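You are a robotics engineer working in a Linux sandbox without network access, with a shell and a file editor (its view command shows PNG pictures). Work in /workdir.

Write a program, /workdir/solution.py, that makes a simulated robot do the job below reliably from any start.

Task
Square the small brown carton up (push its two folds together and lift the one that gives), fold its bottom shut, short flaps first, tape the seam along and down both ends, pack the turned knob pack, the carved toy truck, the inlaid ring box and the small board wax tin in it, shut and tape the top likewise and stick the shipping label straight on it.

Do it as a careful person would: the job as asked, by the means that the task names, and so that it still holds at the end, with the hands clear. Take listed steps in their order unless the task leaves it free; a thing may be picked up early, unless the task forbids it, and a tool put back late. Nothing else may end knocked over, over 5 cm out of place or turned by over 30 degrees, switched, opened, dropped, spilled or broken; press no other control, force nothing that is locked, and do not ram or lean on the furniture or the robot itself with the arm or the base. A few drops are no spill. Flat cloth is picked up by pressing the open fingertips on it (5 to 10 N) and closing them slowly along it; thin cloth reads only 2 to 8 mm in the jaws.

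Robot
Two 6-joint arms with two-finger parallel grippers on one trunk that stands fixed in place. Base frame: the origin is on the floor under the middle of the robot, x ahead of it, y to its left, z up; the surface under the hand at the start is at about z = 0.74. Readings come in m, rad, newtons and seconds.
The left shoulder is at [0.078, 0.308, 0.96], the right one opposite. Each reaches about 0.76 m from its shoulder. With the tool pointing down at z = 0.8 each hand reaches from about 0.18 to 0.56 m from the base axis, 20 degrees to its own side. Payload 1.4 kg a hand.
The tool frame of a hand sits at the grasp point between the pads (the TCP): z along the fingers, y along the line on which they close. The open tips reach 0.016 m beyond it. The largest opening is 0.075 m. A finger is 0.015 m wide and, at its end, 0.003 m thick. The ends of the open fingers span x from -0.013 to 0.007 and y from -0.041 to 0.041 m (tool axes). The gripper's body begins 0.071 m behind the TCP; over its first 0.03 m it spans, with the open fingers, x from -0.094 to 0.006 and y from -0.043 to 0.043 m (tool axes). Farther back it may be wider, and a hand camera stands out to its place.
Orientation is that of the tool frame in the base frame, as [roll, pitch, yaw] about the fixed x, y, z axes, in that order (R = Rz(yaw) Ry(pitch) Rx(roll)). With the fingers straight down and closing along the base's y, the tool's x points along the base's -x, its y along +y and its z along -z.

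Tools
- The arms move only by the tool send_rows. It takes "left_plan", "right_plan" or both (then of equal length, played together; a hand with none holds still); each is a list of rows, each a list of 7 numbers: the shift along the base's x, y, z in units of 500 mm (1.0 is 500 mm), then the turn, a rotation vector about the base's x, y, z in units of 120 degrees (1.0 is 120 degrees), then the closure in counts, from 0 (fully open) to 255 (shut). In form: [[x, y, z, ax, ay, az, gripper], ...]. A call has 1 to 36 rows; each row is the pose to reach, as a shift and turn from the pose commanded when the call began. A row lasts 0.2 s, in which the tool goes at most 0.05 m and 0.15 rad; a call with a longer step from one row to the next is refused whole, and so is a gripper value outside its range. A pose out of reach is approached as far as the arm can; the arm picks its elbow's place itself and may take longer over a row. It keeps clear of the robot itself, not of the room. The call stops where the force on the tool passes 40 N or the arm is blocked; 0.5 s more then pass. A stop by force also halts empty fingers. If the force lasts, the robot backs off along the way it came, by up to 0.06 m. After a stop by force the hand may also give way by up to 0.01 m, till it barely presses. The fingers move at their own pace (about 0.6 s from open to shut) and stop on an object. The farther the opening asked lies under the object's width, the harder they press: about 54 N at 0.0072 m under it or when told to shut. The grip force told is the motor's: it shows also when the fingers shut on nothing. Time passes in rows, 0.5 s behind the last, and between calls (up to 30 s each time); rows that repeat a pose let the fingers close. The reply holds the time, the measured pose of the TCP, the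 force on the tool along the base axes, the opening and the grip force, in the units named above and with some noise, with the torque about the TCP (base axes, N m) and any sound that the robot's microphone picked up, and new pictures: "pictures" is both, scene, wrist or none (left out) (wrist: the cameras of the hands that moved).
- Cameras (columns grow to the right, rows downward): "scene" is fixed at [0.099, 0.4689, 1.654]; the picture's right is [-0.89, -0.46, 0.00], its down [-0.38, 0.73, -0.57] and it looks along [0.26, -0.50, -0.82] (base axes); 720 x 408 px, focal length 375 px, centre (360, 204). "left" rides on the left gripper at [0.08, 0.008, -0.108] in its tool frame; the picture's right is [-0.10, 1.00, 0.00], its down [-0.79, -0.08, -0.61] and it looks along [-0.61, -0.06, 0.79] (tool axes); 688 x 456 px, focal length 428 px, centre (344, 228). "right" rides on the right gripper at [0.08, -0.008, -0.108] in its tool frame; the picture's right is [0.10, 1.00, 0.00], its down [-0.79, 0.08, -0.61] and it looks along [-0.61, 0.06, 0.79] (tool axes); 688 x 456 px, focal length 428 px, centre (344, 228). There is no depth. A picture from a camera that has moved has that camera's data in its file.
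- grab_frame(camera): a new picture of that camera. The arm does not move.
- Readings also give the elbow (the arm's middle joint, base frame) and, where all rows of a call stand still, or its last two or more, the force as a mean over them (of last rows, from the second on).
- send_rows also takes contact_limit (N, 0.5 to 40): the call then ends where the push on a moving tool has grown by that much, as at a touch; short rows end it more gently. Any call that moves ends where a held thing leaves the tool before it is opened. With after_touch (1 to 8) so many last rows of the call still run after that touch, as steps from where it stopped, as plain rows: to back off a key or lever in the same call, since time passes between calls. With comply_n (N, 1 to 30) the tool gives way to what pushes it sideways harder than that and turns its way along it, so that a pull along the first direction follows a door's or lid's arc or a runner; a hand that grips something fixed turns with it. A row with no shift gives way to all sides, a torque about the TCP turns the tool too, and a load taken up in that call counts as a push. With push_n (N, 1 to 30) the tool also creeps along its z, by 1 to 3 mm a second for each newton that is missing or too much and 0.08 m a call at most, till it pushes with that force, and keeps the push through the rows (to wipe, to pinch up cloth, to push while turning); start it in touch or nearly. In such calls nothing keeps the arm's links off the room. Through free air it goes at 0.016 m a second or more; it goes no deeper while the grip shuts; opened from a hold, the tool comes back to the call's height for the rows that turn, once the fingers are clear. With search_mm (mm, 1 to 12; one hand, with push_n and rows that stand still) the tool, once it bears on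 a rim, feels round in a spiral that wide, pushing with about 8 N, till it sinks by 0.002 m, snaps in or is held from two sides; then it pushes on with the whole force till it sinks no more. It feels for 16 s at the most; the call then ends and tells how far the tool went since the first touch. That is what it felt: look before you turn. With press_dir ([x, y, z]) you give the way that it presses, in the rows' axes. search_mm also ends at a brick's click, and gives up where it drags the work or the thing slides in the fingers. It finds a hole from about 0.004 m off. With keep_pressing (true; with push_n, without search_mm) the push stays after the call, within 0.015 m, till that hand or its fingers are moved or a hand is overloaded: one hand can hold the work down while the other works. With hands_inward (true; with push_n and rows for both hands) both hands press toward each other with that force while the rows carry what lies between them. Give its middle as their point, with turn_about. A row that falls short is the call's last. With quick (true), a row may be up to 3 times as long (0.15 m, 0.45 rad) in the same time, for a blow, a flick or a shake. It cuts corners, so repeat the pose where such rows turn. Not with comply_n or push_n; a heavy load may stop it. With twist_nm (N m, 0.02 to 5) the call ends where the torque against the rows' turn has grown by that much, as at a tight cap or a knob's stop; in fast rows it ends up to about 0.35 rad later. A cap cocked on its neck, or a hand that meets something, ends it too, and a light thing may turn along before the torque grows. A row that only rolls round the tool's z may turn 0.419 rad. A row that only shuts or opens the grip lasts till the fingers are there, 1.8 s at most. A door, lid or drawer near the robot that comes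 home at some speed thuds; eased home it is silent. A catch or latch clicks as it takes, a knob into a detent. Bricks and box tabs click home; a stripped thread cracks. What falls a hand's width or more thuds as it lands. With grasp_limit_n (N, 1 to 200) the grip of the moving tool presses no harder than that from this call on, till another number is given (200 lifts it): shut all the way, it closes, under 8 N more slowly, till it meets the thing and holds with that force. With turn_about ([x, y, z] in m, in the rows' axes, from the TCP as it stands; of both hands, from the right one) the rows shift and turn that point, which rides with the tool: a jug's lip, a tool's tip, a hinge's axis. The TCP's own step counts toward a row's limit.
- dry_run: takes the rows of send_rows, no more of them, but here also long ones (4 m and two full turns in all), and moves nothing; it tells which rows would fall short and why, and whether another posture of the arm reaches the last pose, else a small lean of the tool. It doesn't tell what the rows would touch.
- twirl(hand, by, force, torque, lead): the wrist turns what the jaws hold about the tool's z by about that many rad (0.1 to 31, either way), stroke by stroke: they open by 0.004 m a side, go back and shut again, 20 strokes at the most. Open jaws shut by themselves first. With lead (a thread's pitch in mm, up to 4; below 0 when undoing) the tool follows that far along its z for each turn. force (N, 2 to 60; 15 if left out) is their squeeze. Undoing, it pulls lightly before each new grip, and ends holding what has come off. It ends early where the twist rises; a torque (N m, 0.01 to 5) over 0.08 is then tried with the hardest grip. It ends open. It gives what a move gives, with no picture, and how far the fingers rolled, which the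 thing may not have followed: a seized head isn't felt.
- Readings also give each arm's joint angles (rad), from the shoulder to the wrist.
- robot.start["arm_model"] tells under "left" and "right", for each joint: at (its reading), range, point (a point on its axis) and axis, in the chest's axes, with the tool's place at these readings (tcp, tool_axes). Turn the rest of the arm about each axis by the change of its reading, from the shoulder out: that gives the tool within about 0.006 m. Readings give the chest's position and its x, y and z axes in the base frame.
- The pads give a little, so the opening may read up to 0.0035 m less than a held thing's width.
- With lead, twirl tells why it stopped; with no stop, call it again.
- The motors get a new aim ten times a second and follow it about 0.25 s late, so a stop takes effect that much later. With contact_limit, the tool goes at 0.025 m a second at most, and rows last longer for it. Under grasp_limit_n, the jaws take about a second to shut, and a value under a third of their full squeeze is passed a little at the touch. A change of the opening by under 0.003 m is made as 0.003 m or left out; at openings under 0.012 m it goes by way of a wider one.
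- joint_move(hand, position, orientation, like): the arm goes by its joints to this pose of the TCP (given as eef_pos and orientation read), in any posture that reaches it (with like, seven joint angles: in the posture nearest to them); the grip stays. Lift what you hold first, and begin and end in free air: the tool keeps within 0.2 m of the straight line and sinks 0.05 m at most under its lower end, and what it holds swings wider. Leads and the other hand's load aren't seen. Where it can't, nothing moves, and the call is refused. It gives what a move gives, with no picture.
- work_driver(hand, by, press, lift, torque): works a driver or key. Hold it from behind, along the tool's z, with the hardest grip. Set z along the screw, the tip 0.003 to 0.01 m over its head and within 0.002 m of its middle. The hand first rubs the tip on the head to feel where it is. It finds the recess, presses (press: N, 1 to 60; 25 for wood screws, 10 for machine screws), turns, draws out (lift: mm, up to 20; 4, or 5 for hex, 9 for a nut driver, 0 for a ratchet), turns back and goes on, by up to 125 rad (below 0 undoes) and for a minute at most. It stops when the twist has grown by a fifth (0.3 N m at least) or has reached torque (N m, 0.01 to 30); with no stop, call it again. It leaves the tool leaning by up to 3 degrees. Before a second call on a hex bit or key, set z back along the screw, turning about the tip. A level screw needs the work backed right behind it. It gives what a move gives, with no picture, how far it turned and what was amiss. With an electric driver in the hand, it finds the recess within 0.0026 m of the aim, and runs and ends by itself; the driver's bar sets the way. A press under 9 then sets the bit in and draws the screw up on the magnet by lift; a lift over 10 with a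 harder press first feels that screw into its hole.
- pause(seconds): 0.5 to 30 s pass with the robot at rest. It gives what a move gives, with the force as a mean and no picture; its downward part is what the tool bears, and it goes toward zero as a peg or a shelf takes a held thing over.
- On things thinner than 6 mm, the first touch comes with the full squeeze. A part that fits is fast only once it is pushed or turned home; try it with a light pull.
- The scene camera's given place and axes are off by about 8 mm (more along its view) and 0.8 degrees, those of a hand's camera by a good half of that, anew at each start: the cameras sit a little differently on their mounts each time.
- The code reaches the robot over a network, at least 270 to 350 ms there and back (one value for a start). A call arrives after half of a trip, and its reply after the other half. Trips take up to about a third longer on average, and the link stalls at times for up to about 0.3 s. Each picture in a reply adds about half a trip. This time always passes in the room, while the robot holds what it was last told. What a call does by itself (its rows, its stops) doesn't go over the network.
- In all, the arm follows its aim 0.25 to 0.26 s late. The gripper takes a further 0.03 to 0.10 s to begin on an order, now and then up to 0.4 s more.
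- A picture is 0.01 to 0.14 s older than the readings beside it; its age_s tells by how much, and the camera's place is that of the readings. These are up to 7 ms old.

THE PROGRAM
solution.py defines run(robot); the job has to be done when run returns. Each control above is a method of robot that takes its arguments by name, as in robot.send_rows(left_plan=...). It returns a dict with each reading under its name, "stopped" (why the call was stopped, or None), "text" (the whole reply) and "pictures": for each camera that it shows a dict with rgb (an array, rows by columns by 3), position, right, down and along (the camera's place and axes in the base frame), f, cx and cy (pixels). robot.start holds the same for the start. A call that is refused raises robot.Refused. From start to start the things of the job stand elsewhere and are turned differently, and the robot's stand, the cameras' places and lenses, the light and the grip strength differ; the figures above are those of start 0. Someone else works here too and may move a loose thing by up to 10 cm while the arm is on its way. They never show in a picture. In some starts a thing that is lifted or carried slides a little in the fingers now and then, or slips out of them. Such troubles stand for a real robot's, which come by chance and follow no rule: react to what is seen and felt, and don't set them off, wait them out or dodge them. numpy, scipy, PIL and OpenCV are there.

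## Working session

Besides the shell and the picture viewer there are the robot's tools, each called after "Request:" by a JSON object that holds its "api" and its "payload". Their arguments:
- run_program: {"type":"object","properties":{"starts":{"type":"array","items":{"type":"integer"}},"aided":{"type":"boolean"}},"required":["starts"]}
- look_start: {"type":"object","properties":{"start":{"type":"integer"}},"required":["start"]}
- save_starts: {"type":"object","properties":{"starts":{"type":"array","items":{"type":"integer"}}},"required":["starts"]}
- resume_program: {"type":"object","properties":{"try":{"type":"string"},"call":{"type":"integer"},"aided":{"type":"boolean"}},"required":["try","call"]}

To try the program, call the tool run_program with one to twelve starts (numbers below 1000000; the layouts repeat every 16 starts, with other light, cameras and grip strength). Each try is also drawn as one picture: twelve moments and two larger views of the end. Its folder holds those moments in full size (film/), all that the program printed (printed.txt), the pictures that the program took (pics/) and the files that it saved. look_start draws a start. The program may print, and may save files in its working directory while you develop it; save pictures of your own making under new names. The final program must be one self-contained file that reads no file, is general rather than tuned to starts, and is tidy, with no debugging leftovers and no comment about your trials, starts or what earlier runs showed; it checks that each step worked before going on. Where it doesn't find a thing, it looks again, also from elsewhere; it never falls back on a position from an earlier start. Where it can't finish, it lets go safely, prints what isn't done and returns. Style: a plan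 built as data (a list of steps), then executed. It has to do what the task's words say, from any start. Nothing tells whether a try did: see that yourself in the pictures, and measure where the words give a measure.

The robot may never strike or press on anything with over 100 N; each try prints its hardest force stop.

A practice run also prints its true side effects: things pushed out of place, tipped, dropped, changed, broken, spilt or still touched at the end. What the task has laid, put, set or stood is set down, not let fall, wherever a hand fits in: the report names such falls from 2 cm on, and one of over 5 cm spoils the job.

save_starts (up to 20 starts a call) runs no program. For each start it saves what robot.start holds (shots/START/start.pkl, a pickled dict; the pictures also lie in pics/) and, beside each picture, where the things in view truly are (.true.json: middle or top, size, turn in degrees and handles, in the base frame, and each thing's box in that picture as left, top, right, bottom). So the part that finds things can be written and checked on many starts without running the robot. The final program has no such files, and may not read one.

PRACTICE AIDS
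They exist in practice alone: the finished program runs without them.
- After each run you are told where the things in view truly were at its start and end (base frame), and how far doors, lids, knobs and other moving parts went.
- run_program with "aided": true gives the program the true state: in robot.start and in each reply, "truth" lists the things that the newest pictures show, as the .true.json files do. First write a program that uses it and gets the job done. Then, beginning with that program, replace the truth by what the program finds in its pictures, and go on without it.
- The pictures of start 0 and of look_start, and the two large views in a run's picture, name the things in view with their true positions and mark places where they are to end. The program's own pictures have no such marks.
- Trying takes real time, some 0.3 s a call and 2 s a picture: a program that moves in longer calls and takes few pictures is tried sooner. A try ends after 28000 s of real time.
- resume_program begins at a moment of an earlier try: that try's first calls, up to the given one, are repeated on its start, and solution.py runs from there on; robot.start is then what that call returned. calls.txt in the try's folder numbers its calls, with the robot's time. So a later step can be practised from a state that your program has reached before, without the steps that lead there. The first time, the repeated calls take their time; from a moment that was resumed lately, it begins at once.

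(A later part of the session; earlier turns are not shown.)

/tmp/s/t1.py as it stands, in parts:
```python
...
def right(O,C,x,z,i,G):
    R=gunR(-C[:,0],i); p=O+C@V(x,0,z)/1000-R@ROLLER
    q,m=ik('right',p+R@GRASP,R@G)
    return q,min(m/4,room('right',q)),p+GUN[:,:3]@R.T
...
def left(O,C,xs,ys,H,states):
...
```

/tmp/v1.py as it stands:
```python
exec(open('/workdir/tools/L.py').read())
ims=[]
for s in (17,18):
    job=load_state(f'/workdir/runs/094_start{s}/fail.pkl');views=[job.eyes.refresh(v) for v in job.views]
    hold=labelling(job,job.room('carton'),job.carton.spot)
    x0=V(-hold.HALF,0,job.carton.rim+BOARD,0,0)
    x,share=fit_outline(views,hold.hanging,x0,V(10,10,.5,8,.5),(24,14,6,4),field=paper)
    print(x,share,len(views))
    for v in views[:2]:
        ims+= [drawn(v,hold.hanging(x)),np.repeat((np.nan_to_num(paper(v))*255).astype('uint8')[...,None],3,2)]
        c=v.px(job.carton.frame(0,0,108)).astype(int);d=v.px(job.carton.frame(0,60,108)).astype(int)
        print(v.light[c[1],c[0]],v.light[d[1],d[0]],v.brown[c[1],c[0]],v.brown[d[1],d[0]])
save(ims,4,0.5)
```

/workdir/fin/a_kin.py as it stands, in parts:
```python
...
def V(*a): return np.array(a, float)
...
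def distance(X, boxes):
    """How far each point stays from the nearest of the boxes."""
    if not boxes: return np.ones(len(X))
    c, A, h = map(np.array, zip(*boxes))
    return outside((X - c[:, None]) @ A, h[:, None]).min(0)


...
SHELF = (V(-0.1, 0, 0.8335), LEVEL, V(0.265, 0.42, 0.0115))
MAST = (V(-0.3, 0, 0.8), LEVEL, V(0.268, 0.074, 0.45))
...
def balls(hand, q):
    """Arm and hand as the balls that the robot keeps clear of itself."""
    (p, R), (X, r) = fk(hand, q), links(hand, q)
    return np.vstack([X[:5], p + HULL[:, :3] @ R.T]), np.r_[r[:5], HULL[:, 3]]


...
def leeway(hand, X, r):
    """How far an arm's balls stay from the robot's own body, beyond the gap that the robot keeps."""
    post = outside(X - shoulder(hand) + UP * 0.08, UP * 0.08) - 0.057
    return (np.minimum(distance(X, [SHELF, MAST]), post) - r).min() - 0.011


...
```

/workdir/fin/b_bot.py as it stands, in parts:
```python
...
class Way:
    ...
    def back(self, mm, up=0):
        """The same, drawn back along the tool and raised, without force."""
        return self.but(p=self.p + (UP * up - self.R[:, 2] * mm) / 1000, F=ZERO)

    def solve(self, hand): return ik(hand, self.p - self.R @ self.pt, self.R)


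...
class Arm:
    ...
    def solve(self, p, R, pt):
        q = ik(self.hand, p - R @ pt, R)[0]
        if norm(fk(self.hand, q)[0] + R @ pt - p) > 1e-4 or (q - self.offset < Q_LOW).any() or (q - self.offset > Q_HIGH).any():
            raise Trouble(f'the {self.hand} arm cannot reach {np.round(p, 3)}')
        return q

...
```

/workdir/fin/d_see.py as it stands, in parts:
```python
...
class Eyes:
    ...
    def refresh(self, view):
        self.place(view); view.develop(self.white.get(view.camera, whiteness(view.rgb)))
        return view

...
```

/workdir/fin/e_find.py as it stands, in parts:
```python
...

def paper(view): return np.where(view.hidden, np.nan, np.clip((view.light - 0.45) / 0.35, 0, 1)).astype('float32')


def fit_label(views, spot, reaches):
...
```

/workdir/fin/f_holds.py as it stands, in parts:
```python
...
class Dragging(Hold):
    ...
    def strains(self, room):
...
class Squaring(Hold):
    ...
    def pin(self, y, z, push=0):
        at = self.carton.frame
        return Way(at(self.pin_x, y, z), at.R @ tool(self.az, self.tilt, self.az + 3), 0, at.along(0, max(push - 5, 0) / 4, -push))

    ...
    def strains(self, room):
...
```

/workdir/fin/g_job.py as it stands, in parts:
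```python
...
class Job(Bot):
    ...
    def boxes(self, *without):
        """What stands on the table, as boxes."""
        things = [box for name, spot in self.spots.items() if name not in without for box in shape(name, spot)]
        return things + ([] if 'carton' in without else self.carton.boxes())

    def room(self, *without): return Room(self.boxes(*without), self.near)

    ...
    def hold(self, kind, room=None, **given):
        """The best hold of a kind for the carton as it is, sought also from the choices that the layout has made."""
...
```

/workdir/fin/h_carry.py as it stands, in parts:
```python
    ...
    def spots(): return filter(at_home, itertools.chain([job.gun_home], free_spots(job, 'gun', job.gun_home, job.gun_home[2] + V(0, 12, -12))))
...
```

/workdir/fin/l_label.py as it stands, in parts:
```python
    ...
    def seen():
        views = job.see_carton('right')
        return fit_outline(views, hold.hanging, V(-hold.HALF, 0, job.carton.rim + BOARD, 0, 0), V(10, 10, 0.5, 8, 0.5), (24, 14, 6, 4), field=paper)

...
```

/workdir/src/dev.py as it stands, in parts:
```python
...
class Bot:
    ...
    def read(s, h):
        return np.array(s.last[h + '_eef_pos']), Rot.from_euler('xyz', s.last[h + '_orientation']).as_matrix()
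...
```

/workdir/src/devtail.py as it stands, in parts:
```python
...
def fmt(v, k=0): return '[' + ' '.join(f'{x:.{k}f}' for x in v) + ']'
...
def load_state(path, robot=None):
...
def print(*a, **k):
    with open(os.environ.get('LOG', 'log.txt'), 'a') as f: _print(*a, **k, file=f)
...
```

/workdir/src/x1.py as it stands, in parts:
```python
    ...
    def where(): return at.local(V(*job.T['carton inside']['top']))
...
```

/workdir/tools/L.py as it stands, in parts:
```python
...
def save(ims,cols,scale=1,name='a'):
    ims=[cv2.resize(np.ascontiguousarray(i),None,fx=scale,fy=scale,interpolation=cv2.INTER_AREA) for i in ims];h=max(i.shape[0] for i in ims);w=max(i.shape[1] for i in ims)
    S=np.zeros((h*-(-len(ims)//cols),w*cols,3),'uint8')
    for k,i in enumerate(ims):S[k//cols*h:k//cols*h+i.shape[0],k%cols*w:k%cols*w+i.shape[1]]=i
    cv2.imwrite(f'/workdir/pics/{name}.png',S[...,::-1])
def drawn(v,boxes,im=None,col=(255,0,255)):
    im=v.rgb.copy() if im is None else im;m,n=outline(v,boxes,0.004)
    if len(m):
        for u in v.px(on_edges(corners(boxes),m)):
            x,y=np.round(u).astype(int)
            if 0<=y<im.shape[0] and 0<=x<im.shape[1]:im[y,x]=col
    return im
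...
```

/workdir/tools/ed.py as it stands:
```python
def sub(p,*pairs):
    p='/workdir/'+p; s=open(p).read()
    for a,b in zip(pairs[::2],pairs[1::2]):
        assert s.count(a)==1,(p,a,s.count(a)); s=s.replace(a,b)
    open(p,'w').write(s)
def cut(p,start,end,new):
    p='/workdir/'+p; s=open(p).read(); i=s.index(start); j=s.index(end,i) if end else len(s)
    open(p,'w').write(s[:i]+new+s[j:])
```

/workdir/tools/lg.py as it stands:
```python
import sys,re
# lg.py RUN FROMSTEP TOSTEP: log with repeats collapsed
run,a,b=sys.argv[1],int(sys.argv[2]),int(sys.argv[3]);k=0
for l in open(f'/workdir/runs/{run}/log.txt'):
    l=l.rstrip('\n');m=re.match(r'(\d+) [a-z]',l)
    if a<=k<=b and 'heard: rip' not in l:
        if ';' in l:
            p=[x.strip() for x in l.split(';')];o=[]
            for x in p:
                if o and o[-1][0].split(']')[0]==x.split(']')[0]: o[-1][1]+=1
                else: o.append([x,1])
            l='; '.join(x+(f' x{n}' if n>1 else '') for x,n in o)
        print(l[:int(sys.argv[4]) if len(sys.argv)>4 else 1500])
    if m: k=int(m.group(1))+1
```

View /workdir/pics/a.png

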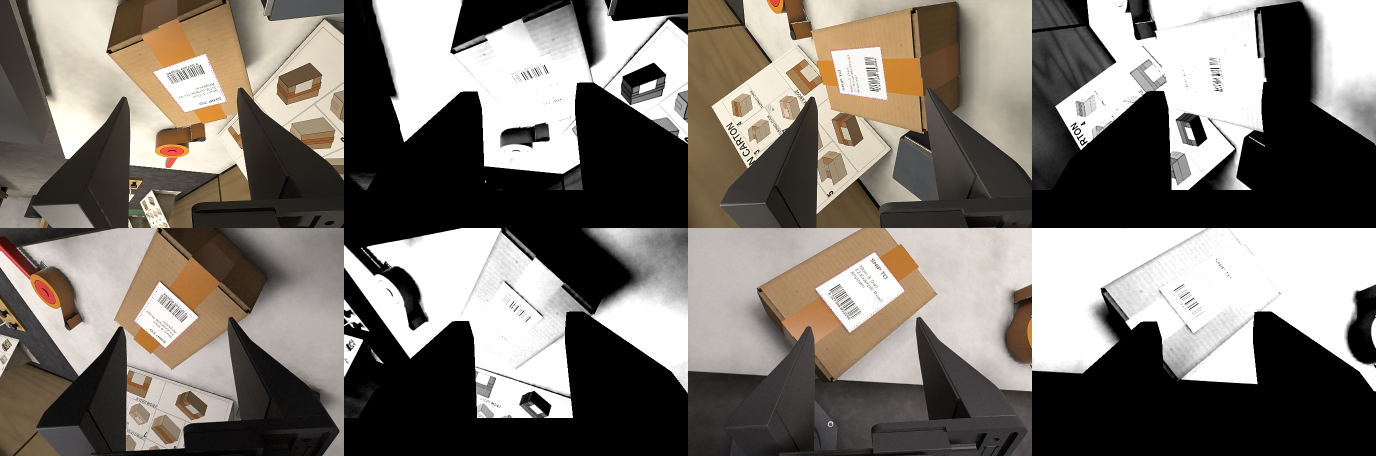

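```bash
cd /workdir; python3 - <<'E'
exec(open('tools/ed.py').read())
sub('fin/e_find.py',"def paper(view): return np.where(view.hidden, np.nan, np.clip((view.light - 0.45) / 0.35, 0, 1)).astype('float32')",
'''def paper(view):
    """How white each pixel is; unknown where the robot is seen."""
    return np.where(view.hidden, np.nan, np.clip((view.light - 0.45) / 0.35, 0, 1) * np.clip(1.3 - 1.6 * view.brown, 0, 1)).astype('float32')''')
E
python3 /tmp/v1.py; for s in 16 17 18 20; do python3 tools/lg.py 094_start$s 15 18 260 | grep -v "^\[" ; done
```

```text
[-56.29196455  -3.05782782 107.36170272   0.29687689   0.46025424] 0.98989898989899 5
1.1552527 0.83568853 0.0 0.9331369
1.1218642 0.8525702 0.0 0.91684407
[-5.13031166e+01 -4.09396249e+00  1.08267647e+02 -1.26852689e-01
 -4.46453792e-02] 0.8991825613079019 5
1.0838857 0.80564964 0.0 0.88826287
1.1932969 0.8019802 0.0 0.9286822
  Taping 83 40.00 -62 28 -15 51 -50 27 -47 | 0.1
  #829 heard: snap
  #833 heard: snap
  see #854 [433 -68 -39] 0.76 n5 sk90 [90 90 90 90] err[-2 6 2]1
  tape [0.29 0.18 3.28 0.24 0.21 0.30 0.11 0.16 0.12] bt=49 ft=53 lt=88 lW=90 rt=87 c[479 -15 792]-40/90
15 tape the top #858 cpu4 real2631 
16 make way to the label #858 cpu1 real2632 
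  Labelling -4 -38 15 33 123 18 94 | 0.1
  label [597 51 -101] 0.71
  gap 0.20
  hang [-0.1 4.3 4.1 1.9 -12.8] 0.41 1.0
17 stick the label on #884 cpu2 real2743 
  see #889 [436 -59 -40] 0.77 n3 sk90 [90 90 90 90] err[-2 5 2]1
  TROUBLE #889 press_label: the label is not to be seen on the carton
  see #901 [437 -58 -39] 0.58 n5 sk90 [90 90 90 90] err[-1 6 2]2
  see #906 [434 -55 -40] 0.78 n3 sk90 [90 90 90 90] err[-5 6 2]1
  TROUBLE #906 press_label: the label is not to be seen on the carton
  see #918 [436 -57 -40] 0.63 n5 sk90 [90 90 90 90] err[-2 5 2]1
  see #924 [436 -56 -40] 0.73 n3 sk90 [90 90 90 90] err[-2 6 2]1
  TROUBLE #924 press_label: the label is not to be seen on the carton
  see #936 [435 -58 -40] 0.67 n5 sk90 [90 90 90 90] err[-2 5 2]1
FAILED 18 press the label down #936: the label is not to be seen on the carton
  gun #823 0.0 r0[373 -660 -20][373 -560 50]
  Taping 83 40.04 -63 28 -34 53 -36 31 -42 | 0.1
  #864 heard: snap, rip, rip
  #877 heard: snap
#882 NOTE stopped in row 33 (right hand): the held thing left the tool; the commanded pose is now th []
  see #898 [405 -154 -47] 0.84 n5 sk90 [90 90 90 90] err[-9 -10 2]1
  tape [0.64 0.65 0.65 0.70 0.72 0.17 0.22 0.11 0.14] bt=90 ft=90 lt=90 lW=89 rt=90 c[475 -102 792]-48/90
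15 tape the top #902 cpu5 real2714 
16 make way to the label #902 cpu1 real2715 
  Labelling -18 -46 24 33 127 18 99 | 0.5
  label [459 22 -65] 0.95
  gap 0.20
  hang [1.6 2.6 6.7 -0.4 -1.3] 0.60 1.0
17 stick the label on #927 cpu3 real2805 
  see #933 [404 -153 -47] 0.90 n3 sk90 [90 90 90 90] err[-11 -10 2]1
  TROUBLE #933 press_label: the label is not to be seen on the carton
  see #945 [405 -153 -47] 0.72 n5 sk90 [90 90 90 90] err[-10 -10 2]1
  see #950 [404 -153 -47] 0.91 n3 sk90 [90 90 90 90] err[-10 -11 2]1
  TROUBLE #950 press_label: the label is not to be seen on the carton
  see #962 [404 -153 -47] 0.77 n5 sk90 [90 90 90 90] err[-10 -11 2]1
  see #967 [405 -154 -48] 0.89 n3 sk90 [90 90 90 90] err[-8 -11 2]0
  TROUBLE #967 press_label: the label is not to be seen on the carton
  see #979 [405 -153 -47] 0.78 n5 sk90 [90 90 90 90] err[-10 -10 2]1
FAILED 18 press the label down #979: the label is not to be seen on the carton
  Taping 83 39.99 -62 28 -27 52 -42 30 -57 | 0.1
  #784 heard: snap, rip
  #797 heard: snap
  see #819 [429 -88 -47] 0.61 n5 sk90 [90 90 90 90] err[5 12 2]0
  tape [0.55 0.54 0.58 0.60 0.74 0.57 0.30 0.36 0.33] bt=90 ft=90 lt=90 lW=90 rt=90 c[472 -40 792]-47/90
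15 tape the top #823 cpu8 real2420 
16 make way to the label #823 cpu3 real2423 
  Labelling 0 -0 15 33 129 18 93 | 0.0
  label [641 94 -110] 0.85
  gap 0.20
  hang [9.0 3.1 4.3 -0.4 -0.7] 0.53 0.0
17 stick the label on #849 cpu4 real2512 
  see #854 [427 -87 -46] 0.93 n3 sk90 [90 90 90 90] err[4 12 2]1
  TROUBLE #854 press_label: the label is not to be seen on the carton
  see #866 [426 -87 -46] 0.82 n5 sk90 [90 90 90 90] err[3 11 2]1
  see #871 [427 -86 -46] 0.95 n3 sk90 [90 90 90 90] err[4 13 2]1
  TROUBLE #871 press_label: the label is not to be seen on the carton
  see #883 [427 -88 -46] 0.74 n5 sk90 [90 90 90 90] err[5 11 2]1
  see #889 [427 -86 -46] 0.96 n3 sk90 [90 90 90 90] err[3 12 2]1
  TROUBLE #889 press_label: the label is not to be seen on the carton
  see #901 [426 -88 -46] 0.79 n5 sk90 [90 90 90 90] err[4 11 2]1
FAILED 18 press the label down #901: the label is not to be seen on the carton
  Taping 83 39.84 -62 28 -41 53 -45 31 -62 | 0.2
  #702 heard: snap
  #706 heard: snap
  see #727 [464 -83 -49] 0.63 n5 sk90 [90 90 90 90] err[-2 1 2]-0
  tape [0.21 0.50 0.59 0.41 0.43 0.09 0.07 0.16 0.02] bt=6 ft=53 lt=88 lW=89 rt=87 c[532 -28 792]-43/90
  TROUBLE #731 tape: the tape does not lie as it should
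  see #744 [482 -84 -42] 0.63 n5 sk90 [90 90 90 90] err[-0 2 2]1
  Taping 83 40.02 -63 28 -47 52 -40 32 -55 | 0.1
  #782 heard: snap
  #792 heard: thud
  see #808 [478 -78 -33] 0.60 n5 sk90 [90 90 90 90] err[0 2 1]-0
  tape [0.38 0.24 0.76 0.30 0.32 0.13 0.21 nan nan] bt=4 ft=52 lt=88 lW=89 rt=87 c[518 -16 793]-33/90
15 tape the top #810 cpu19 real2619 
16 make way to the label #810 cpu1 real2620 
  Labelling -13 -27 30 36 102 20 115 | 1.0
  label [710 -77 -90] 0.00
  gap 0.20
  hang [0.2 -3.2 0.4 4.2 -9.0] 0.43 1.0
  hang [-1.2 -2.2 0.6 0.2 -10.8] 0.60 -4.0
17 stick the label on #841 cpu3 real2751 
  see #846 [477 -78 -38] 0.75 n3 sk90 [90 90 90 90] err[0 3 1]-0
  TROUBLE #846 press_label: the label is not to be seen on the carton
  see #858 [477 -78 -38] 0.63 n5 sk90 [90 90 90 90] err[-1 3 1]-0
  see #864 [477 -78 -38] 0.69 n3 sk90 [90 90 90 90] err[-1 3 1]0
  TROUBLE #864 press_label: the label is not to be seen on the carton
  see #877 [476 -77 -39] 0.53 n5 sk90 [90 90 90 90] err[-1 2 1]-1
  see #882 [477 -78 -39] 0.69 n3 sk90 [90 90 90 90] err[1 3 1]-1
  TROUBLE #882 press_label: the label is not to be seen on the carton
  see #894 [476 -79 -38] 0.48 n5 sk90 [90 90 90 90] err[-1 1 1]0
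  see #905 [476 -79 -38] 0.53 n10 sk90 [90 90 90 90] err[-1 1 1]-0
FAILED 18 press the label down #905: the label is not to be seen on the carton
```

View /workdir/runs/094_start16/film.png

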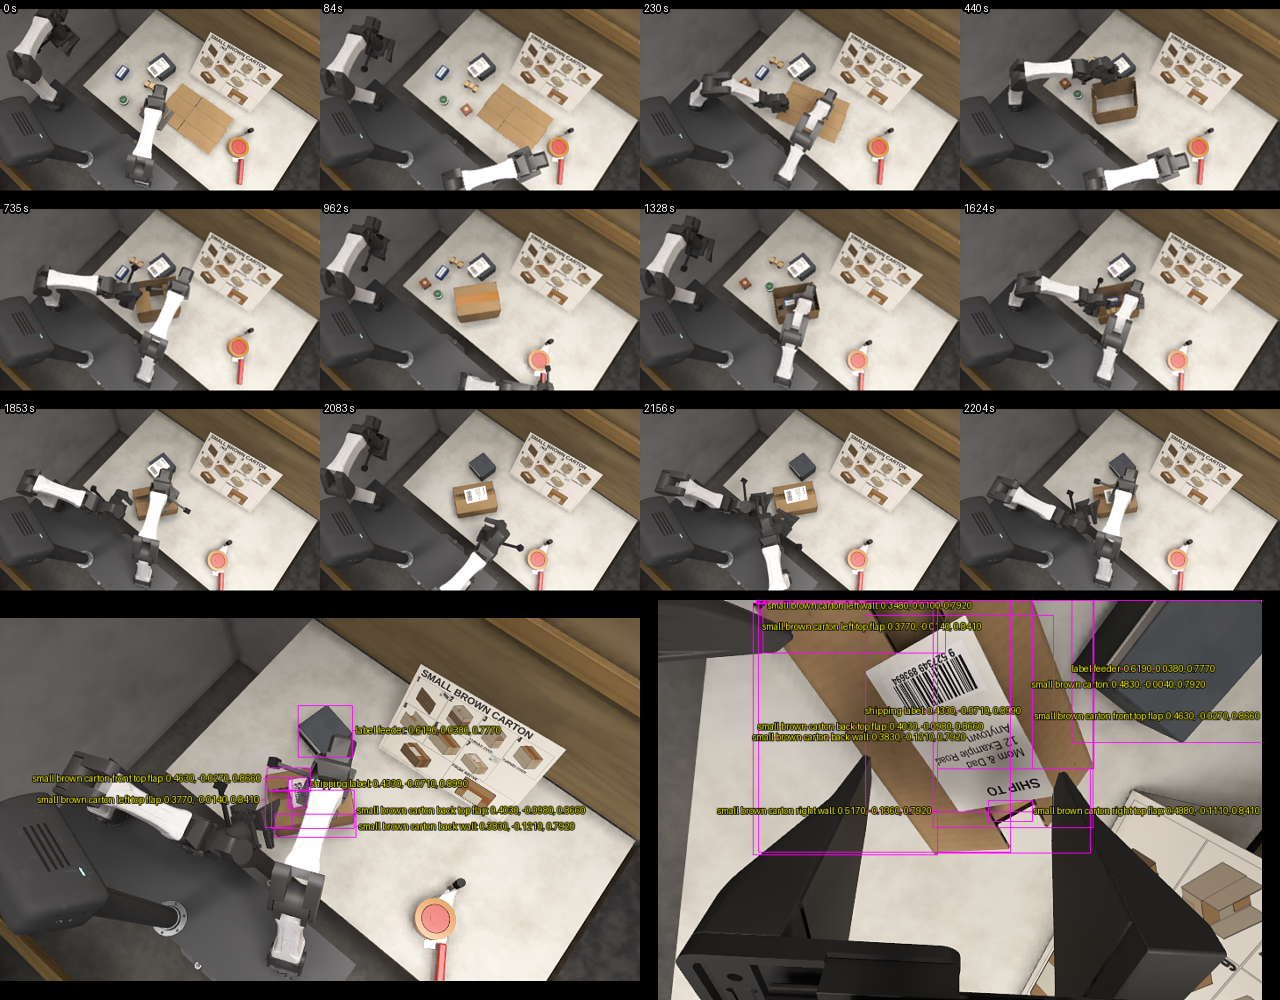

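```bash
cd /workdir; for s in 16 17 18 20 22 23; do echo == $s; grep -E "heard|Taping|  tape |TROUBLE" runs/094_start$s/log.txt | grep -v "fold_pair\|press_label" | sed 's/heard: //; s/^ *//' | cut -c1-60 | tr '\n' '|' | sed 's/Taping/\n&/g'; echo; done; sed -n 812,842p runs/094_start16/calls.txt | awk '{printf "%s:%s ",$1,$2}'; echo;  sed -n 776,800p runs/094_start18/calls.txt | awk '{printf "%s:%s ",$1,$2}'
```

```text
== 16

Taping 83 40.03 -63 28 -32 53 -38 30 -45 | 0.1|#395 rip|#396 rip|#399 rip|#400 rip|#401 rip|#404 rip, rip, rip|#405 rip|#406 rip|#407 rip|#408 snap|tape [0.52 0.59 0.64 0.67 0.71 0.23 0.24 nan nan] bb=90 fb=9|
Taping 83 40.00 -62 28 -15 51 -50 27 -47 | 0.1|#819 rip|#829 snap|#831 rip|#833 snap|tape [0.29 0.18 3.28 0.24 0.21 0.30 0.11 0.16 0.12] bt=49 ft|
== 17

Taping 82 40.27 -65 29 -54 49 -40 33 -53 | 0.5|#386 rip|#388 rip|#393 rip|#394 rip|#395 rip|#398 rip, rip, rip|#400 rip|#401 rip|#402 snap|tape [0.65 0.70 0.70 0.72 0.75 0.06 0.12 nan nan] bb=90 fb=9|TROUBLE #426 tape: the tape does not lie as it should|
Taping 83 40.89 -63 29 -56 51 -39 31 -52 | 0.8|#464 rip|#465 rip|#468 rip|#470 rip|#471 rip|#474 rip, rip, rip|#476 rip|#477 rip|#478 snap|tape [0.69 0.73 0.74 0.72 0.75 0.26 0.18 nan nan] bb=90 bt=2|
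Taping 83 40.04 -63 28 -34 53 -36 31 -42 | 0.1|#863 rip, snap, rip|#864 snap, rip, rip|#867 rip|#869 rip, rip|#870 rip|#873 rip, rip, rip|#875 rip|#876 rip, snap, rip|#877 snap|tape [0.64 0.65 0.65 0.70 0.72 0.17 0.22 0.11 0.14] bt=90 ft|
== 18
TROUBLE #294 let_go: the right arm cannot reach [ 0.29  -0.1|
Taping 83 40.01 -63 28 -29 53 -38 30 -44 | 0.1|#402 rip|#403 rip|#408 rip|#409 rip|#412 rip, rip, rip|#413 rip|#414 rip|#415 rip|#416 snap|tape [0.59 0.63 0.63 0.67 0.67 0.59 0.40 nan nan] bb=90 fb=9|TROUBLE #443 lay_down: the left hand was stopped on its way|
Taping 83 39.99 -62 28 -27 52 -42 30 -57 | 0.1|#783 rip|#784 snap, rip|#785 rip|#789 rip|#790 rip|#793 rip, rip, rip|#795 rip|#796 rip, snap, rip|#797 snap|tape [0.55 0.54 0.58 0.60 0.74 0.57 0.30 0.36 0.33] bt=90 ft|
== 20

Taping 83 40.01 -63 28 -33 52 -39 30 -50 | 0.1|#306 rip|#307 rip|#311 rip|#313 rip|#314 rip|#317 rip, rip, rip|#319 rip|#320 rip|#321 snap|tape [0.67 0.67 0.67 0.67 0.67 0.81 0.79 nan nan] bb=90 fb=9|
Taping 83 39.84 -62 28 -41 53 -45 31 -62 | 0.2|#690 rip|#691 rip|#702 snap|#705 rip|#706 snap|tape [0.21 0.50 0.59 0.41 0.43 0.09 0.07 0.16 0.02] bt=6 ft=|TROUBLE #731 tape: the tape does not lie as it should|
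Taping 83 40.02 -63 28 -47 52 -40 32 -55 | 0.1|#769 rip|#770 rip|#782 snap|#785 rip|#786 rip, snap|#792 thud|tape [0.38 0.24 0.76 0.30 0.32 0.13 0.21 nan nan] bt=4 ft=52|
== 22

Taping 83 41.49 -63 28 -40 52 -39 30 -46 | 1.0|#303 rip|#304 rip|#307 rip|#309 rip, rip|#313 rip, rip, rip|#315 rip|#316 rip|#317 snap|tape [0.69 0.67 0.71 0.71 0.74 0.75 0.54 nan nan] bb=90 fb=9|#449 crack|
Taping 83 39.96 -63 28 -43 52 -42 32 -57 | 0.1|#654 rip|#664 snap|#667 rip|#668 rip, snap|tape [0.97 0.14 0.78 0.22 0.18 0.18 0.12 0.11 0.02] bt=12 ft|TROUBLE #694 tape: the tape does not lie as it should|
Taping 83 39.99 -63 28 -33 53 -37 31 -50 | 0.1|#730 rip|#740 snap|#743 rip|#744 snap|tape [0.43 0.43 1.77 0.34 0.32 0.11 0.14 0.03 0.02] bt=9 ft=|TROUBLE #770 tape: the tape does not lie as it should|
Taping 83 39.73 -62 28 -78 61 -41 32 -63 | 0.8|#800 rip|#810 snap|#813 rip|#814 rip, snap|tape [0.53 0.45 0.66 0.27 0.28 0.12 0.11 0.03 0.01] bt=27 ft|TROUBLE #839 tape: the tape does not lie as it should|
== 23

Taping 83 40.05 -63 28 -30 52 -40 30 -43 | 0.1|#390 rip|#392 rip|#395 rip|#397 rip|#398 rip|#401 rip, rip, rip|#402 rip|#403 rip|#404 rip|#405 snap|tape [0.45 0.56 0.60 0.63 0.66 0.57 0.45 nan nan] bb=90 fb=9|
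Taping 83 39.86 -62 28 -55 55 -46 30 -65 | 0.4|#778 rip|#789 snap|#792 rip|#793 snap|tape [0.42 0.53 1.63 0.42 0.04 0.11 0.06 nan nan] ft=53 lt=8|TROUBLE #816 tape: the tape does not lie as it should|
Taping 81 40.00 -66 30 -7 56 -37 30 -34 | 0.7|#845 rip|#856 snap|tape [0.36 0.06 1.04 0.11 0.11 0.10 0.08 nan nan] ft=53 lt=8|TROUBLE #883 tape: the tape does not lie as it should|
Taping 83 40.00 -63 29 -19 52 -46 28 -45 | 0.1|#923 rip|#935 snap|#938 rip|#939 snap|tape [0.15 0.04 0.60 0.03 0.03 0.09 0.07 nan nan] ft=53 lt=8|TROUBLE #963 tape: the tape does not lie as it should|
812:1889.1 813:1897.5 814:1901.6 815:1902.9 816:1905.8 817:1908.5 818:1910.8 819:1912.1 820:1913.2 821:1914.3 822:1915.5 823:1916.5 824:1917.7 825:1919.9 826:1922.6 827:1924.4 828:1928.0 829:1932.8 830:1936.0 831:1937.8 832:1940.5 833:1943.4 834:1945.3 835:1947.2 836:1951.3 837:1953.5 838:1962.1 839:1964.2 840:1966.0 841:1967.3 842:1968.6 
776:1789.8 777:1791.1 778:1792.3 779:1800.6 780:1803.5 781:1804.7 782:1807.6 783:1810.3 784:1812.6 785:1813.8 786:1814.8 787:1815.9 788:1816.9 789:1819.1 790:1821.6 791:1823.2 792:1826.6 793:1831.5 794:1834.5 795:1836.4 796:1839.0 797:1841.8 798:1843.7 799:1845.3 800:1849.6 
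```

```bash
cd /workdir; python3 - <<'E'
import cv2,numpy as np,glob,os
a=[cv2.imread(f'runs/094_start{s}/peek.png') for s in (17,18)]
print([x.shape for x in a])
cv2.imwrite('pics/a.png',np.vstack([a[0][:228,:1032],np.hstack([a[1][:228,:688],a[1][:228,:344]*0])]))
for s in (17,18): print(sorted([os.path.basename(f) for f in glob.glob(f'runs/094_start{s}/pics/*.png')],key=lambda f:int(f.split('_')[0]))[-42:-22])
E
```

```text
[(456, 1376, 3), (228, 1376, 3)]
['894_scene.png', '896_right.png', '898_right.png', '900_right.png', '937_scene.png', '939_right.png', '941_right.png', '943_left.png', '945_left.png', '947_right.png', '950_right.png', '951_scene.png', '953_left.png', '955_right.png', '958_left.png', '960_left.png', '970_right.png', '972_right.png', '982_right.png', '985_right.png']
['793_scene.png', '809_left.png', '811_left.png', '813_right.png', '815_right.png', '816_scene.png', '820_right.png', '861_left.png', '863_left.png', '865_right.png', '868_right.png', '869_scene.png', '871_left.png', '873_right.png', '876_left.png', '878_left.png', '889_right.png', '891_right.png', '901_right.png', '903_right.png']
```

View /workdir/pics/a.png

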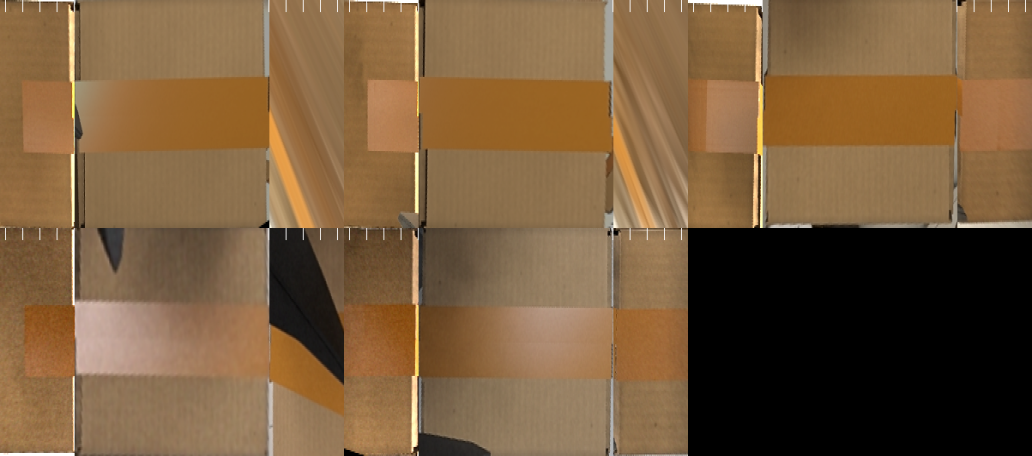

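```bash
cd /workdir; python3 tools/lg.py 094_start19 0 3 230 | head -40; echo; python3 tools/lg.py 094_start21 1 3 200;  python3 tools/lg.py 094_start16 2 2 200
```

```text
  see #40 [303 -241 -66] 0.91 n18 err[0 1 -0]0
0 look the table over #44 cpu9 real126 
  layout [401 -273 -95] [399 -155 -42] [368 -142 -68] [371 -140 -82] [25.3 2.8 4.5]
1 choose where to work #44 cpu48 real232 
  Dragging 0.00 0.00 0 -86 -8 30 0 140 -20 8 0 | 0.9
  ring #44 2.5 l30[392 2 -110][389 60 -110]
  toy  #58 0.1 l0[279 -17 -151][269 40 -151]
  gun #72 0.0 r10[354 -568 -16][349 -700 0]
  Dragging 0.00 0.00 0 -86 -8 30 0 140 -20 8 0 | 0.9
  ['[5 0]', '[9 0]']
  ['[2 1]', '[7 1]']
  ['[-5 1]', '[4 1]']
  see #105 [394 -276 -93] 0.87 n5 err[1 1 -0]-0
  Squaring -41 68 37 187 31 | 3.6
#107 NOTE None ["left hand out of reach, approached as far as the arm can: row 16 (row 16: the arm would meet the robot's body; short by "]
#108 NOTE None ["left hand out of reach, approached as far as the arm can: row 2 (row 2: the arm would meet the robot's body; short by 0."]
#109 NOTE None ["left hand out of reach, approached as far as the arm can: row 1 (row 1: the arm would meet the robot's body; short by 0."]
  TROUBLE #109 square: the left hand was stopped on its way
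#110 NOTE None ["left hand out of reach, approached as far as the arm can: row 1 (row 1: the arm would meet the robot's body; short by 0."]
  see #121 [393 -275 -94] 0.87 n5 err[-0 -0 -0]-1
  Squaring -39 69 36 187 31 | 3.7
#123 NOTE None ["left hand out of reach, approached as far as the arm can: row 4 (row 4: the arm would meet the robot's body; short by 0."]
#124 NOTE None ["left hand out of reach, approached as far as the arm can: row 2 (row 2: the arm would meet the robot's body; short by 0."]
#125 NOTE None ["left hand out of reach, approached as far as the arm can: row 1 (row 1: the arm would meet the robot's body; short by 0."]
  TROUBLE #125 square: the left hand was stopped on its way
#126 NOTE None ["left hand out of reach, approached as far as the arm can: row 1 (row 1: the arm would meet the robot's body; short by 0."]
  see #137 [393 -275 -93] 0.86 n5 err[-0 0 -0]-0
  Squaring -39 69 36 187 31 | 3.6
#139 NOTE None ["left hand out of reach, approached as far as the arm can: row 10 (row 10: the arm would meet the robot's body; short by "]
#140 NOTE None ["left hand out of reach, approached as far as the arm can: row 1 (row 1: the arm would meet the robot's body; short by 0."]
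#141 NOTE None ["left hand out of reach, approached as far as the arm can: row 1 (row 1: the arm would meet the robot's body; short by 0."]
  TROUBLE #141 square: the left hand was stopped on its way
  see #153 [391 -276 -93] 0.89 n5 err[1 -1 -0]-0
FAILED 2 square the carton up #153: the left hand was stopped on its way

  layout [421 -147 -62] [417 -107 -40] [432 -114 -84] [429 -116 -93] [0.8]
1 choose where to work #39 cpu15 real125 
  Dragging 0.00 0.00 0 -56 -6 22 0 140 -20 8 0 | 0.0
  wax  #39 0.2 l0[309 38 200][265 80 200]
  ring #53 0.1 l20[396 -51 -177][465 200 -177]
  gun #68 0.0 r10[472 -521 14][465 -580 20]
  Dragging 0.00 0.00 0 -56 -6 22 0 140 -20 8 0 | 0.0
  ['[-9 -1]', '[25 12]']
  ['[-10 -6]', '[-11 -6]']
  ['[-7 -4]', '[-11 -6]']
  see #101 [431 -140 -66] 0.82 n5 err[1 3 -0]0
  Squaring -27 61 36 150 26 | 5.3
  Dragging 0.00 0.00 0 -43 16 19 0 140 -20 8 0 | 0.0
  Dragging 0.00 0.00 0 -43 16 19 0 140 -20 8 0 | 0.0
  ['[-5 -8]', '[1 -2]']
  ['[-2 -4]', '[0 0]']
  see #119 [429 -144 -65] 0.87 n5 err[1 4 -0]-0
  Squaring -24 57 34 148 28 | 4.0
  ledge -115 [-0.9 -0.5 -0.7 -0.6 -0.6 -0.4 -0.5 -0.6 -0.7 0.5 2.3 2.1 2.3]
    0 -0.4
#158 NOTE None ['left hand out of reach, approached as far as the arm can: row 2 (row 2: the arm would meet the other arm; short by 0.011']
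#159 NOTE None ['left hand out of reach, approached as far as the arm can: row 1 (row 1: the arm would meet the other arm; short by 0.033']
#160 NOTE None ['left hand out of reach, approached as far as the arm can: row 1 (row 1: the arm would meet the other arm; short by 0.029']
  see #167 [433 -142 -69] 0.78 n4 sk89 [-1 -1 7 4] err[-1 4 -0]-0
2 square the carton up #167 cpu14 real467 
  Raising -2 47 21 87 0.30 -0.01 -0.00 | 1.6
  see #186 [409 -108 -37] 0.67 n5 sk83 [3 1 -2 3] err[4 4 0]0
3 stand it bottom up #186 cpu5 real529 
  Dragging -0.01 0.00 4 -85 -61 28 3 140 -20 8 0 | 0.2
  wax  #39 0.1 l0[324 88 -160][333 140 -160]
  toy  #54 5.2 l40[495 22 98][553 200 98]
  ring #69 0.2 l10[366 -52 -102][333 240 -102]
  Dragging -0.01 0.00 4 -85 -61 28 3 140 -20 8 0 | 0.2
  ['[-9 5]', '[-8 6]']
  ['[-8 4]', '[-7 6]']
  ['[-5 2]', '[-6 3]']
  see #104 [438 -94 -74] 0.97 n5 err[-4 5 -0]0
  Squaring -25 75 35 174 29 | 0.9
  Raising -0 47 19 88 0.30 0.00 0.00 | 2.5
  Dragging -0.00 0.00 0 -30 20 18 0 140 -20 8 0 | 0.0
  Dragging -0.00 0.00 0 -30 20 18 0 140 -20 8 0 | 0.0
  ['[-5 3]', '[-4 4]']
  ['[-4 3]', '[-3 3]']
  ['[-4 3]', '[-3 3]']
  see #122 [438 -92 -73] 0.97 n5 err[-5 4 -0]1
  Squaring -25 75 35 175 29 | 0.5
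  #130 NOTE stopped in row 7 (left hand): the force on the tool passed its limit at 40 N (the readings []
  ledge -115 [2.6 6.8 2.5 2.5 2.6 2.3 2.6 2.4 2.4 3.5 4.5 4.8 8.8]
    2 2.7
#163 NOTE stopped in row 4 (left hand): the arm was blocked (arm near the robot's body); the command []
#164 NOTE None ["left hand out of reach, approached as far as the arm can: row 1 (row 1: the arm would meet the robot's body; short by 0."]
#165 NOTE None ["left hand out of reach, approached as far as the arm can: row 1 (row 1: the arm would meet the robot's body; short by 0."]
#166 NOTE None ["left hand out of reach, approached as far as the arm can: row 1 (row 1: the arm would meet the robot's body; short by 0."]
  see #171 [440 -84 -74] 0.92 n3 sk90 [0 1 -3 1] err[-8 4 -0]0
2 square the carton up #171 cpu20 real508 
```

```bash
cd /workdir; cat > /tmp/v2.py <<'E'
exec(open('/workdir/tools/L.py').read())
job=load_state('/workdir/runs/094_start19/fail.pkl')
print(job.near,job.sides,{k:fmt(v*V(1000,1000,1)) for k,v in job.spots.items()}, job.left.offset.round(3),job.right.offset.round(3))
h=job.hold(Squaring);print(fmt(h.strains(job.room('carton')),1))
for w in (h.pin(-146,30),h.pin(-139,22),h.pin(-124,3,10),h.pin(-124,3).back(45,10)):
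    q=w.solve('left')[0];print(q.round(2),[round(leeway('left',*balls('left',q-k*job.left.offset)),4) for k in (0,1)], w.p.round(3))
    X,r=balls('left',q);print((distance(X,[SHELF,MAST])-r).round(3))
job=load_state('/workdir/runs/094_start21/s3.pkl')
print(job.near,job.sides,{k:fmt(v*V(1000,1000,1)) for k,v in job.spots.items()}, job.left.offset.round(3),job.right.offset.round(3))
for s in range(16,24):
    j=load_state(f'/workdir/runs/094_start{s}/s2.pkl');print(s,j.left.offset.round(3),j.right.offset.round(3))
E
python3 /tmp/v2.py;  python3 tools/lg.py 094_start21 4 4 300 | head -3
```

```text
0.15400000000000008 (np.float64(-0.8), np.float64(0.34400000000000097)) {'feeder': '[485 -9 -85]', 'leaflet': '[563 -330 5]', 'gun': '[349 -700 0]', 'knob pack': '[518 119 -160]', 'toy truck': '[269 40 -151]', 'ring box': '[389 60 -110]', 'wax tin': '[284 167 -145]'} [ 0.003  0.002  0.014 -0.024  0.003 -0.035] [-0.005  0.007  0.006 -0.021 -0.021  0.   ]
  Squaring -40 67 36 187 31 | 3.8
[0.0 0.0 0.5 0.0 3.8 0.0 0.0 0.0 0.0 0.0 0.0 0.0 0.0 0.0 0.0 0.0 0.0 0.0 0.0 0.0 0.5 0.0 3.8 0.0 0.0 0.0 0.0 0.0 0.0 0.0 0.0 0.0 0.0 0.0 0.0 0.0 0.0 0.0 0.5 0.0 3.8 0.0 0.0 0.0 0.0 0.0 0.0 0.0 0.0 0.0 0.0 0.0 0.0 0.0 0.0 0.0 0.5 0.0 3.8 0.0 0.0 0.0 0.0 0.0 0.0 0.0 0.0 0.0 0.0 0.0 0.0 0.0 0.0 0.0]
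[ 1.41  1.14  0.98  0.63  2.08 -0.37] [np.float64(-0.032), np.float64(-0.0283)] [ 0.248 -0.228  0.77 ]
[ 0.093  0.1    0.126  0.104  0.044  0.014  0.046  0.065  0.001  0.082
  0.026  0.089 -0.021  0.016  0.029  0.078  0.049  0.104  0.08 ]
[ 1.4   1.16  0.97  0.61  2.07 -0.38] [np.float64(-0.024), np.float64(-0.0287)] [ 0.255 -0.229  0.762]
[ 0.097  0.105  0.118  0.095  0.036  0.008  0.038  0.071  0.01   0.089
  0.036  0.089 -0.013  0.022  0.025  0.086  0.06   0.113  0.091]
[ 1.37  1.21  0.95  0.56  2.06 -0.41] [np.float64(-0.005), np.float64(-0.0097)] [ 0.27  -0.23   0.743]
[0.105 0.116 0.1   0.076 0.017 0.006 0.02  0.086 0.033 0.105 0.059 0.093
 0.006 0.037 0.025 0.106 0.084 0.134 0.115]
[ 1.41  1.05  1.07  0.62  2.08 -0.37] [np.float64(-0.0271), np.float64(-0.0251)] [ 0.246 -0.218  0.789]
[ 0.091  0.099  0.131  0.123  0.064  0.033  0.065  0.07  -0.016  0.082
  0.007  0.102 -0.003  0.024  0.047  0.075  0.036  0.097  0.065]
0.1900000000000001 (np.float64(-0.8), np.float64(0.34400000000000097)) {'feeder': '[525 82 -101]', 'leaflet': '[664 -300 5]', 'gun': '[465 -580 20]', 'knob pack': '[398 263 -162]', 'toy truck': '[370 132 5]', 'ring box': '[465 200 -177]', 'wax tin': '[265 80 200]'} [ 0.009  0.02  -0.016 -0.03   0.022 -0.032] [-0.004 -0.003  0.002 -0.029 -0.032 -0.076]
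16 [-0.015  0.003  0.004 -0.002 -0.006 -0.002] [ 0.011 -0.014  0.009 -0.037 -0.001 -0.055]
17 [0.015 0.002 0.013 0.034 0.042 0.042] [ 0.016 -0.01   0.018  0.027  0.007 -0.029]
18 [-0.036  0.003  0.001  0.008 -0.038 -0.01 ] [ 0.008  0.    -0.011 -0.048 -0.002  0.004]
19 [ 0.003  0.002  0.014 -0.024  0.003 -0.035] [-0.005  0.007  0.006 -0.021 -0.021  0.   ]
20 [-0.    -0.008  0.011 -0.02  -0.013 -0.088] [-0.016 -0.021  0.016 -0.015 -0.046  0.002]
21 [ 0.009  0.02  -0.016 -0.03   0.022 -0.032] [-0.004 -0.003  0.002 -0.029 -0.032 -0.076]
22 [ 0.014 -0.001  0.005 -0.021  0.    -0.05 ] [-0.024  0.002  0.005  0.029 -0.013  0.032]
23 [ 0.013  0.003 -0.002 -0.005  0.009 -0.04 ] [-0.007 -0.009  0.005  0.016 -0.009 -0.045]
  ShortFolding 16 38 23 -4 -36 16 -8 -16 -107 6 | 0.2
[-2 -6] [5.5 0.4] [-13 1]; [19 32] [1.7 0.0] [-20 0]; [42 72] [1.3 -0.1] [-23 -15]; [60 95] [1.5 -0.1] [-5 -15]; [92 108] [1.0 0.1] [11 -13]; [128 135] [0.3 0.0] [2 -4]; [163 166] [-0.6 0.0] [1 1]; see #210 [344 -66 -38] 0.78 n5 sk82 [1 2 -4 7] err[3 3 0]0
  TROUBLE #210 fold_pair: a flap does not stay folded
```

View /workdir/runs/094_start19/film.png

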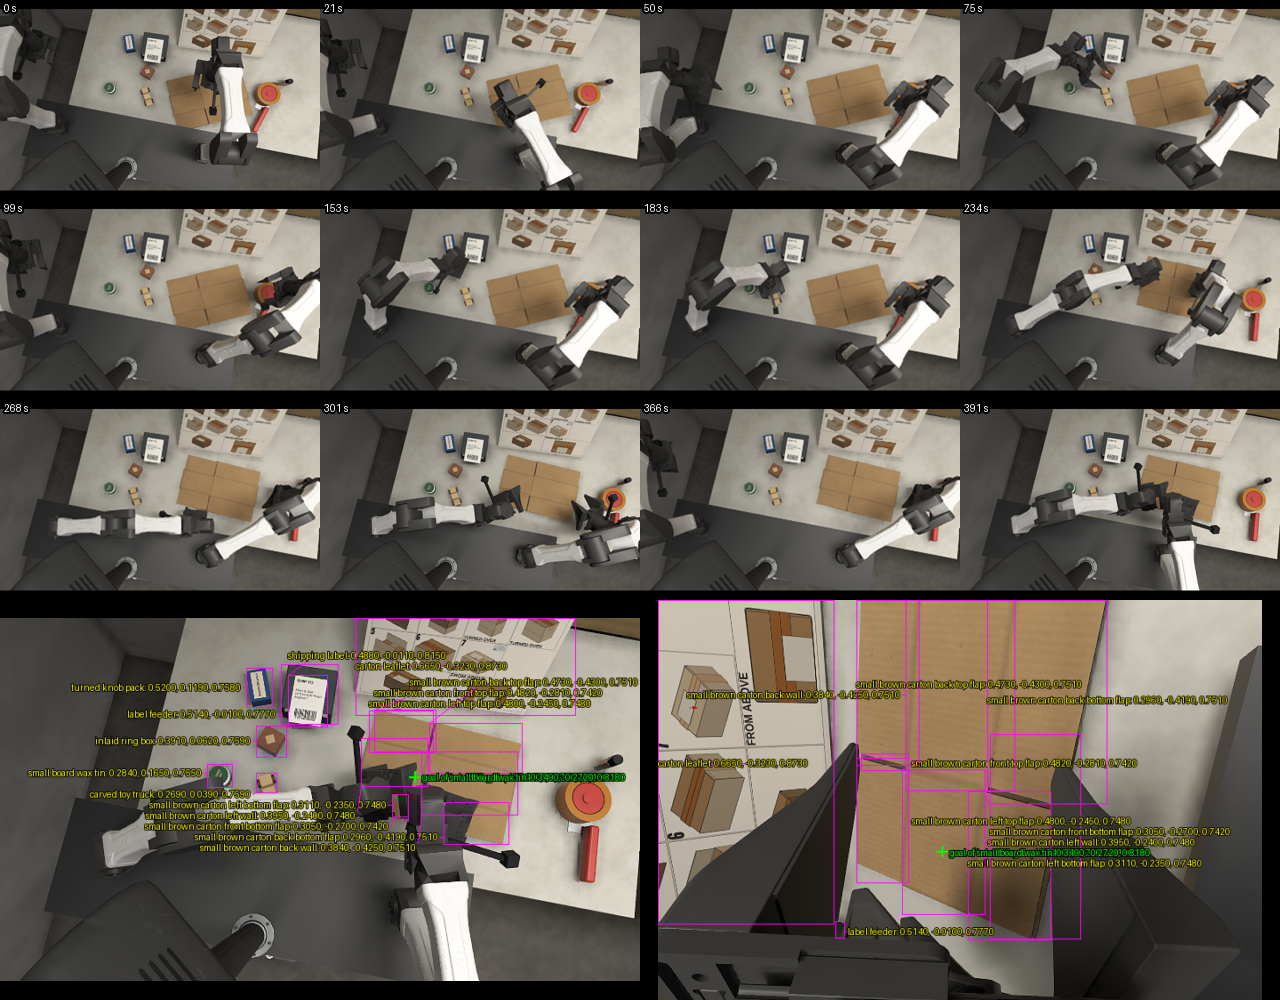

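```bash
cd /workdir; cat > /tmp/v3.py <<'E'
exec(open('/workdir/tools/L.py').read())
job=load_state('/workdir/runs/094_start21/s4.pkl')
print(job.carton.spot,job.carton.skew,job.carton.upper,job.carton.lower)
print({n:t['now'] for n,t in job.T.items() if 'now' in t})
views=[job.eyes.refresh(v) for v in job.views]
ims=[drawn(v,job.carton.boxes()) for v in views]
import glob
fs=sorted(glob.glob('/workdir/runs/094_start21/film/*'));print([f.split('/')[-1] for f in fs])
save(ims,3,0.6)
E
python3 /tmp/v3.py; sed -n 184,198p runs/094_start21/calls.txt | awk '{printf "%s:%s ",$1,$2}'
```

```text
[  0.40881439  -0.10818783 -36.70139791] 83.40920128731983 [ 2.6254424   0.76816639 -2.42092529  3.1048404 ] [ 1.48404536e-04  8.33584353e-01 -6.74969789e-01 -3.22904211e-01]
{'carton left bottom flap': 0.9, 'carton front bottom flap': 0.2, 'carton left wall': 84.0, 'carton left top flap': 5.2, 'carton back bottom flap': -2.0, 'carton front top flap': 1.4, 'carton back wall': 96.0, 'carton back top flap': -0.5, 'carton right bottom flap': -0.4, 'carton right wall': 84.0, 'carton right top flap': -0.0}
['00_0s.png', '01_30s.png', '02_59s.png', '03_120s.png', '04_156s.png', '05_197s.png', '06_237s.png', '07_292s.png', '08_365s.png', '09_474s.png', '10_552s.png', '11_592s.png']
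184:422.1 185:422.4 186:423.0 187:432.5 188:434.5 189:435.8 190:437.0 191:438.7 192:440.2 193:442.5 194:444.3 195:445.9 196:447.9 197:450.2 198:458.0 
```

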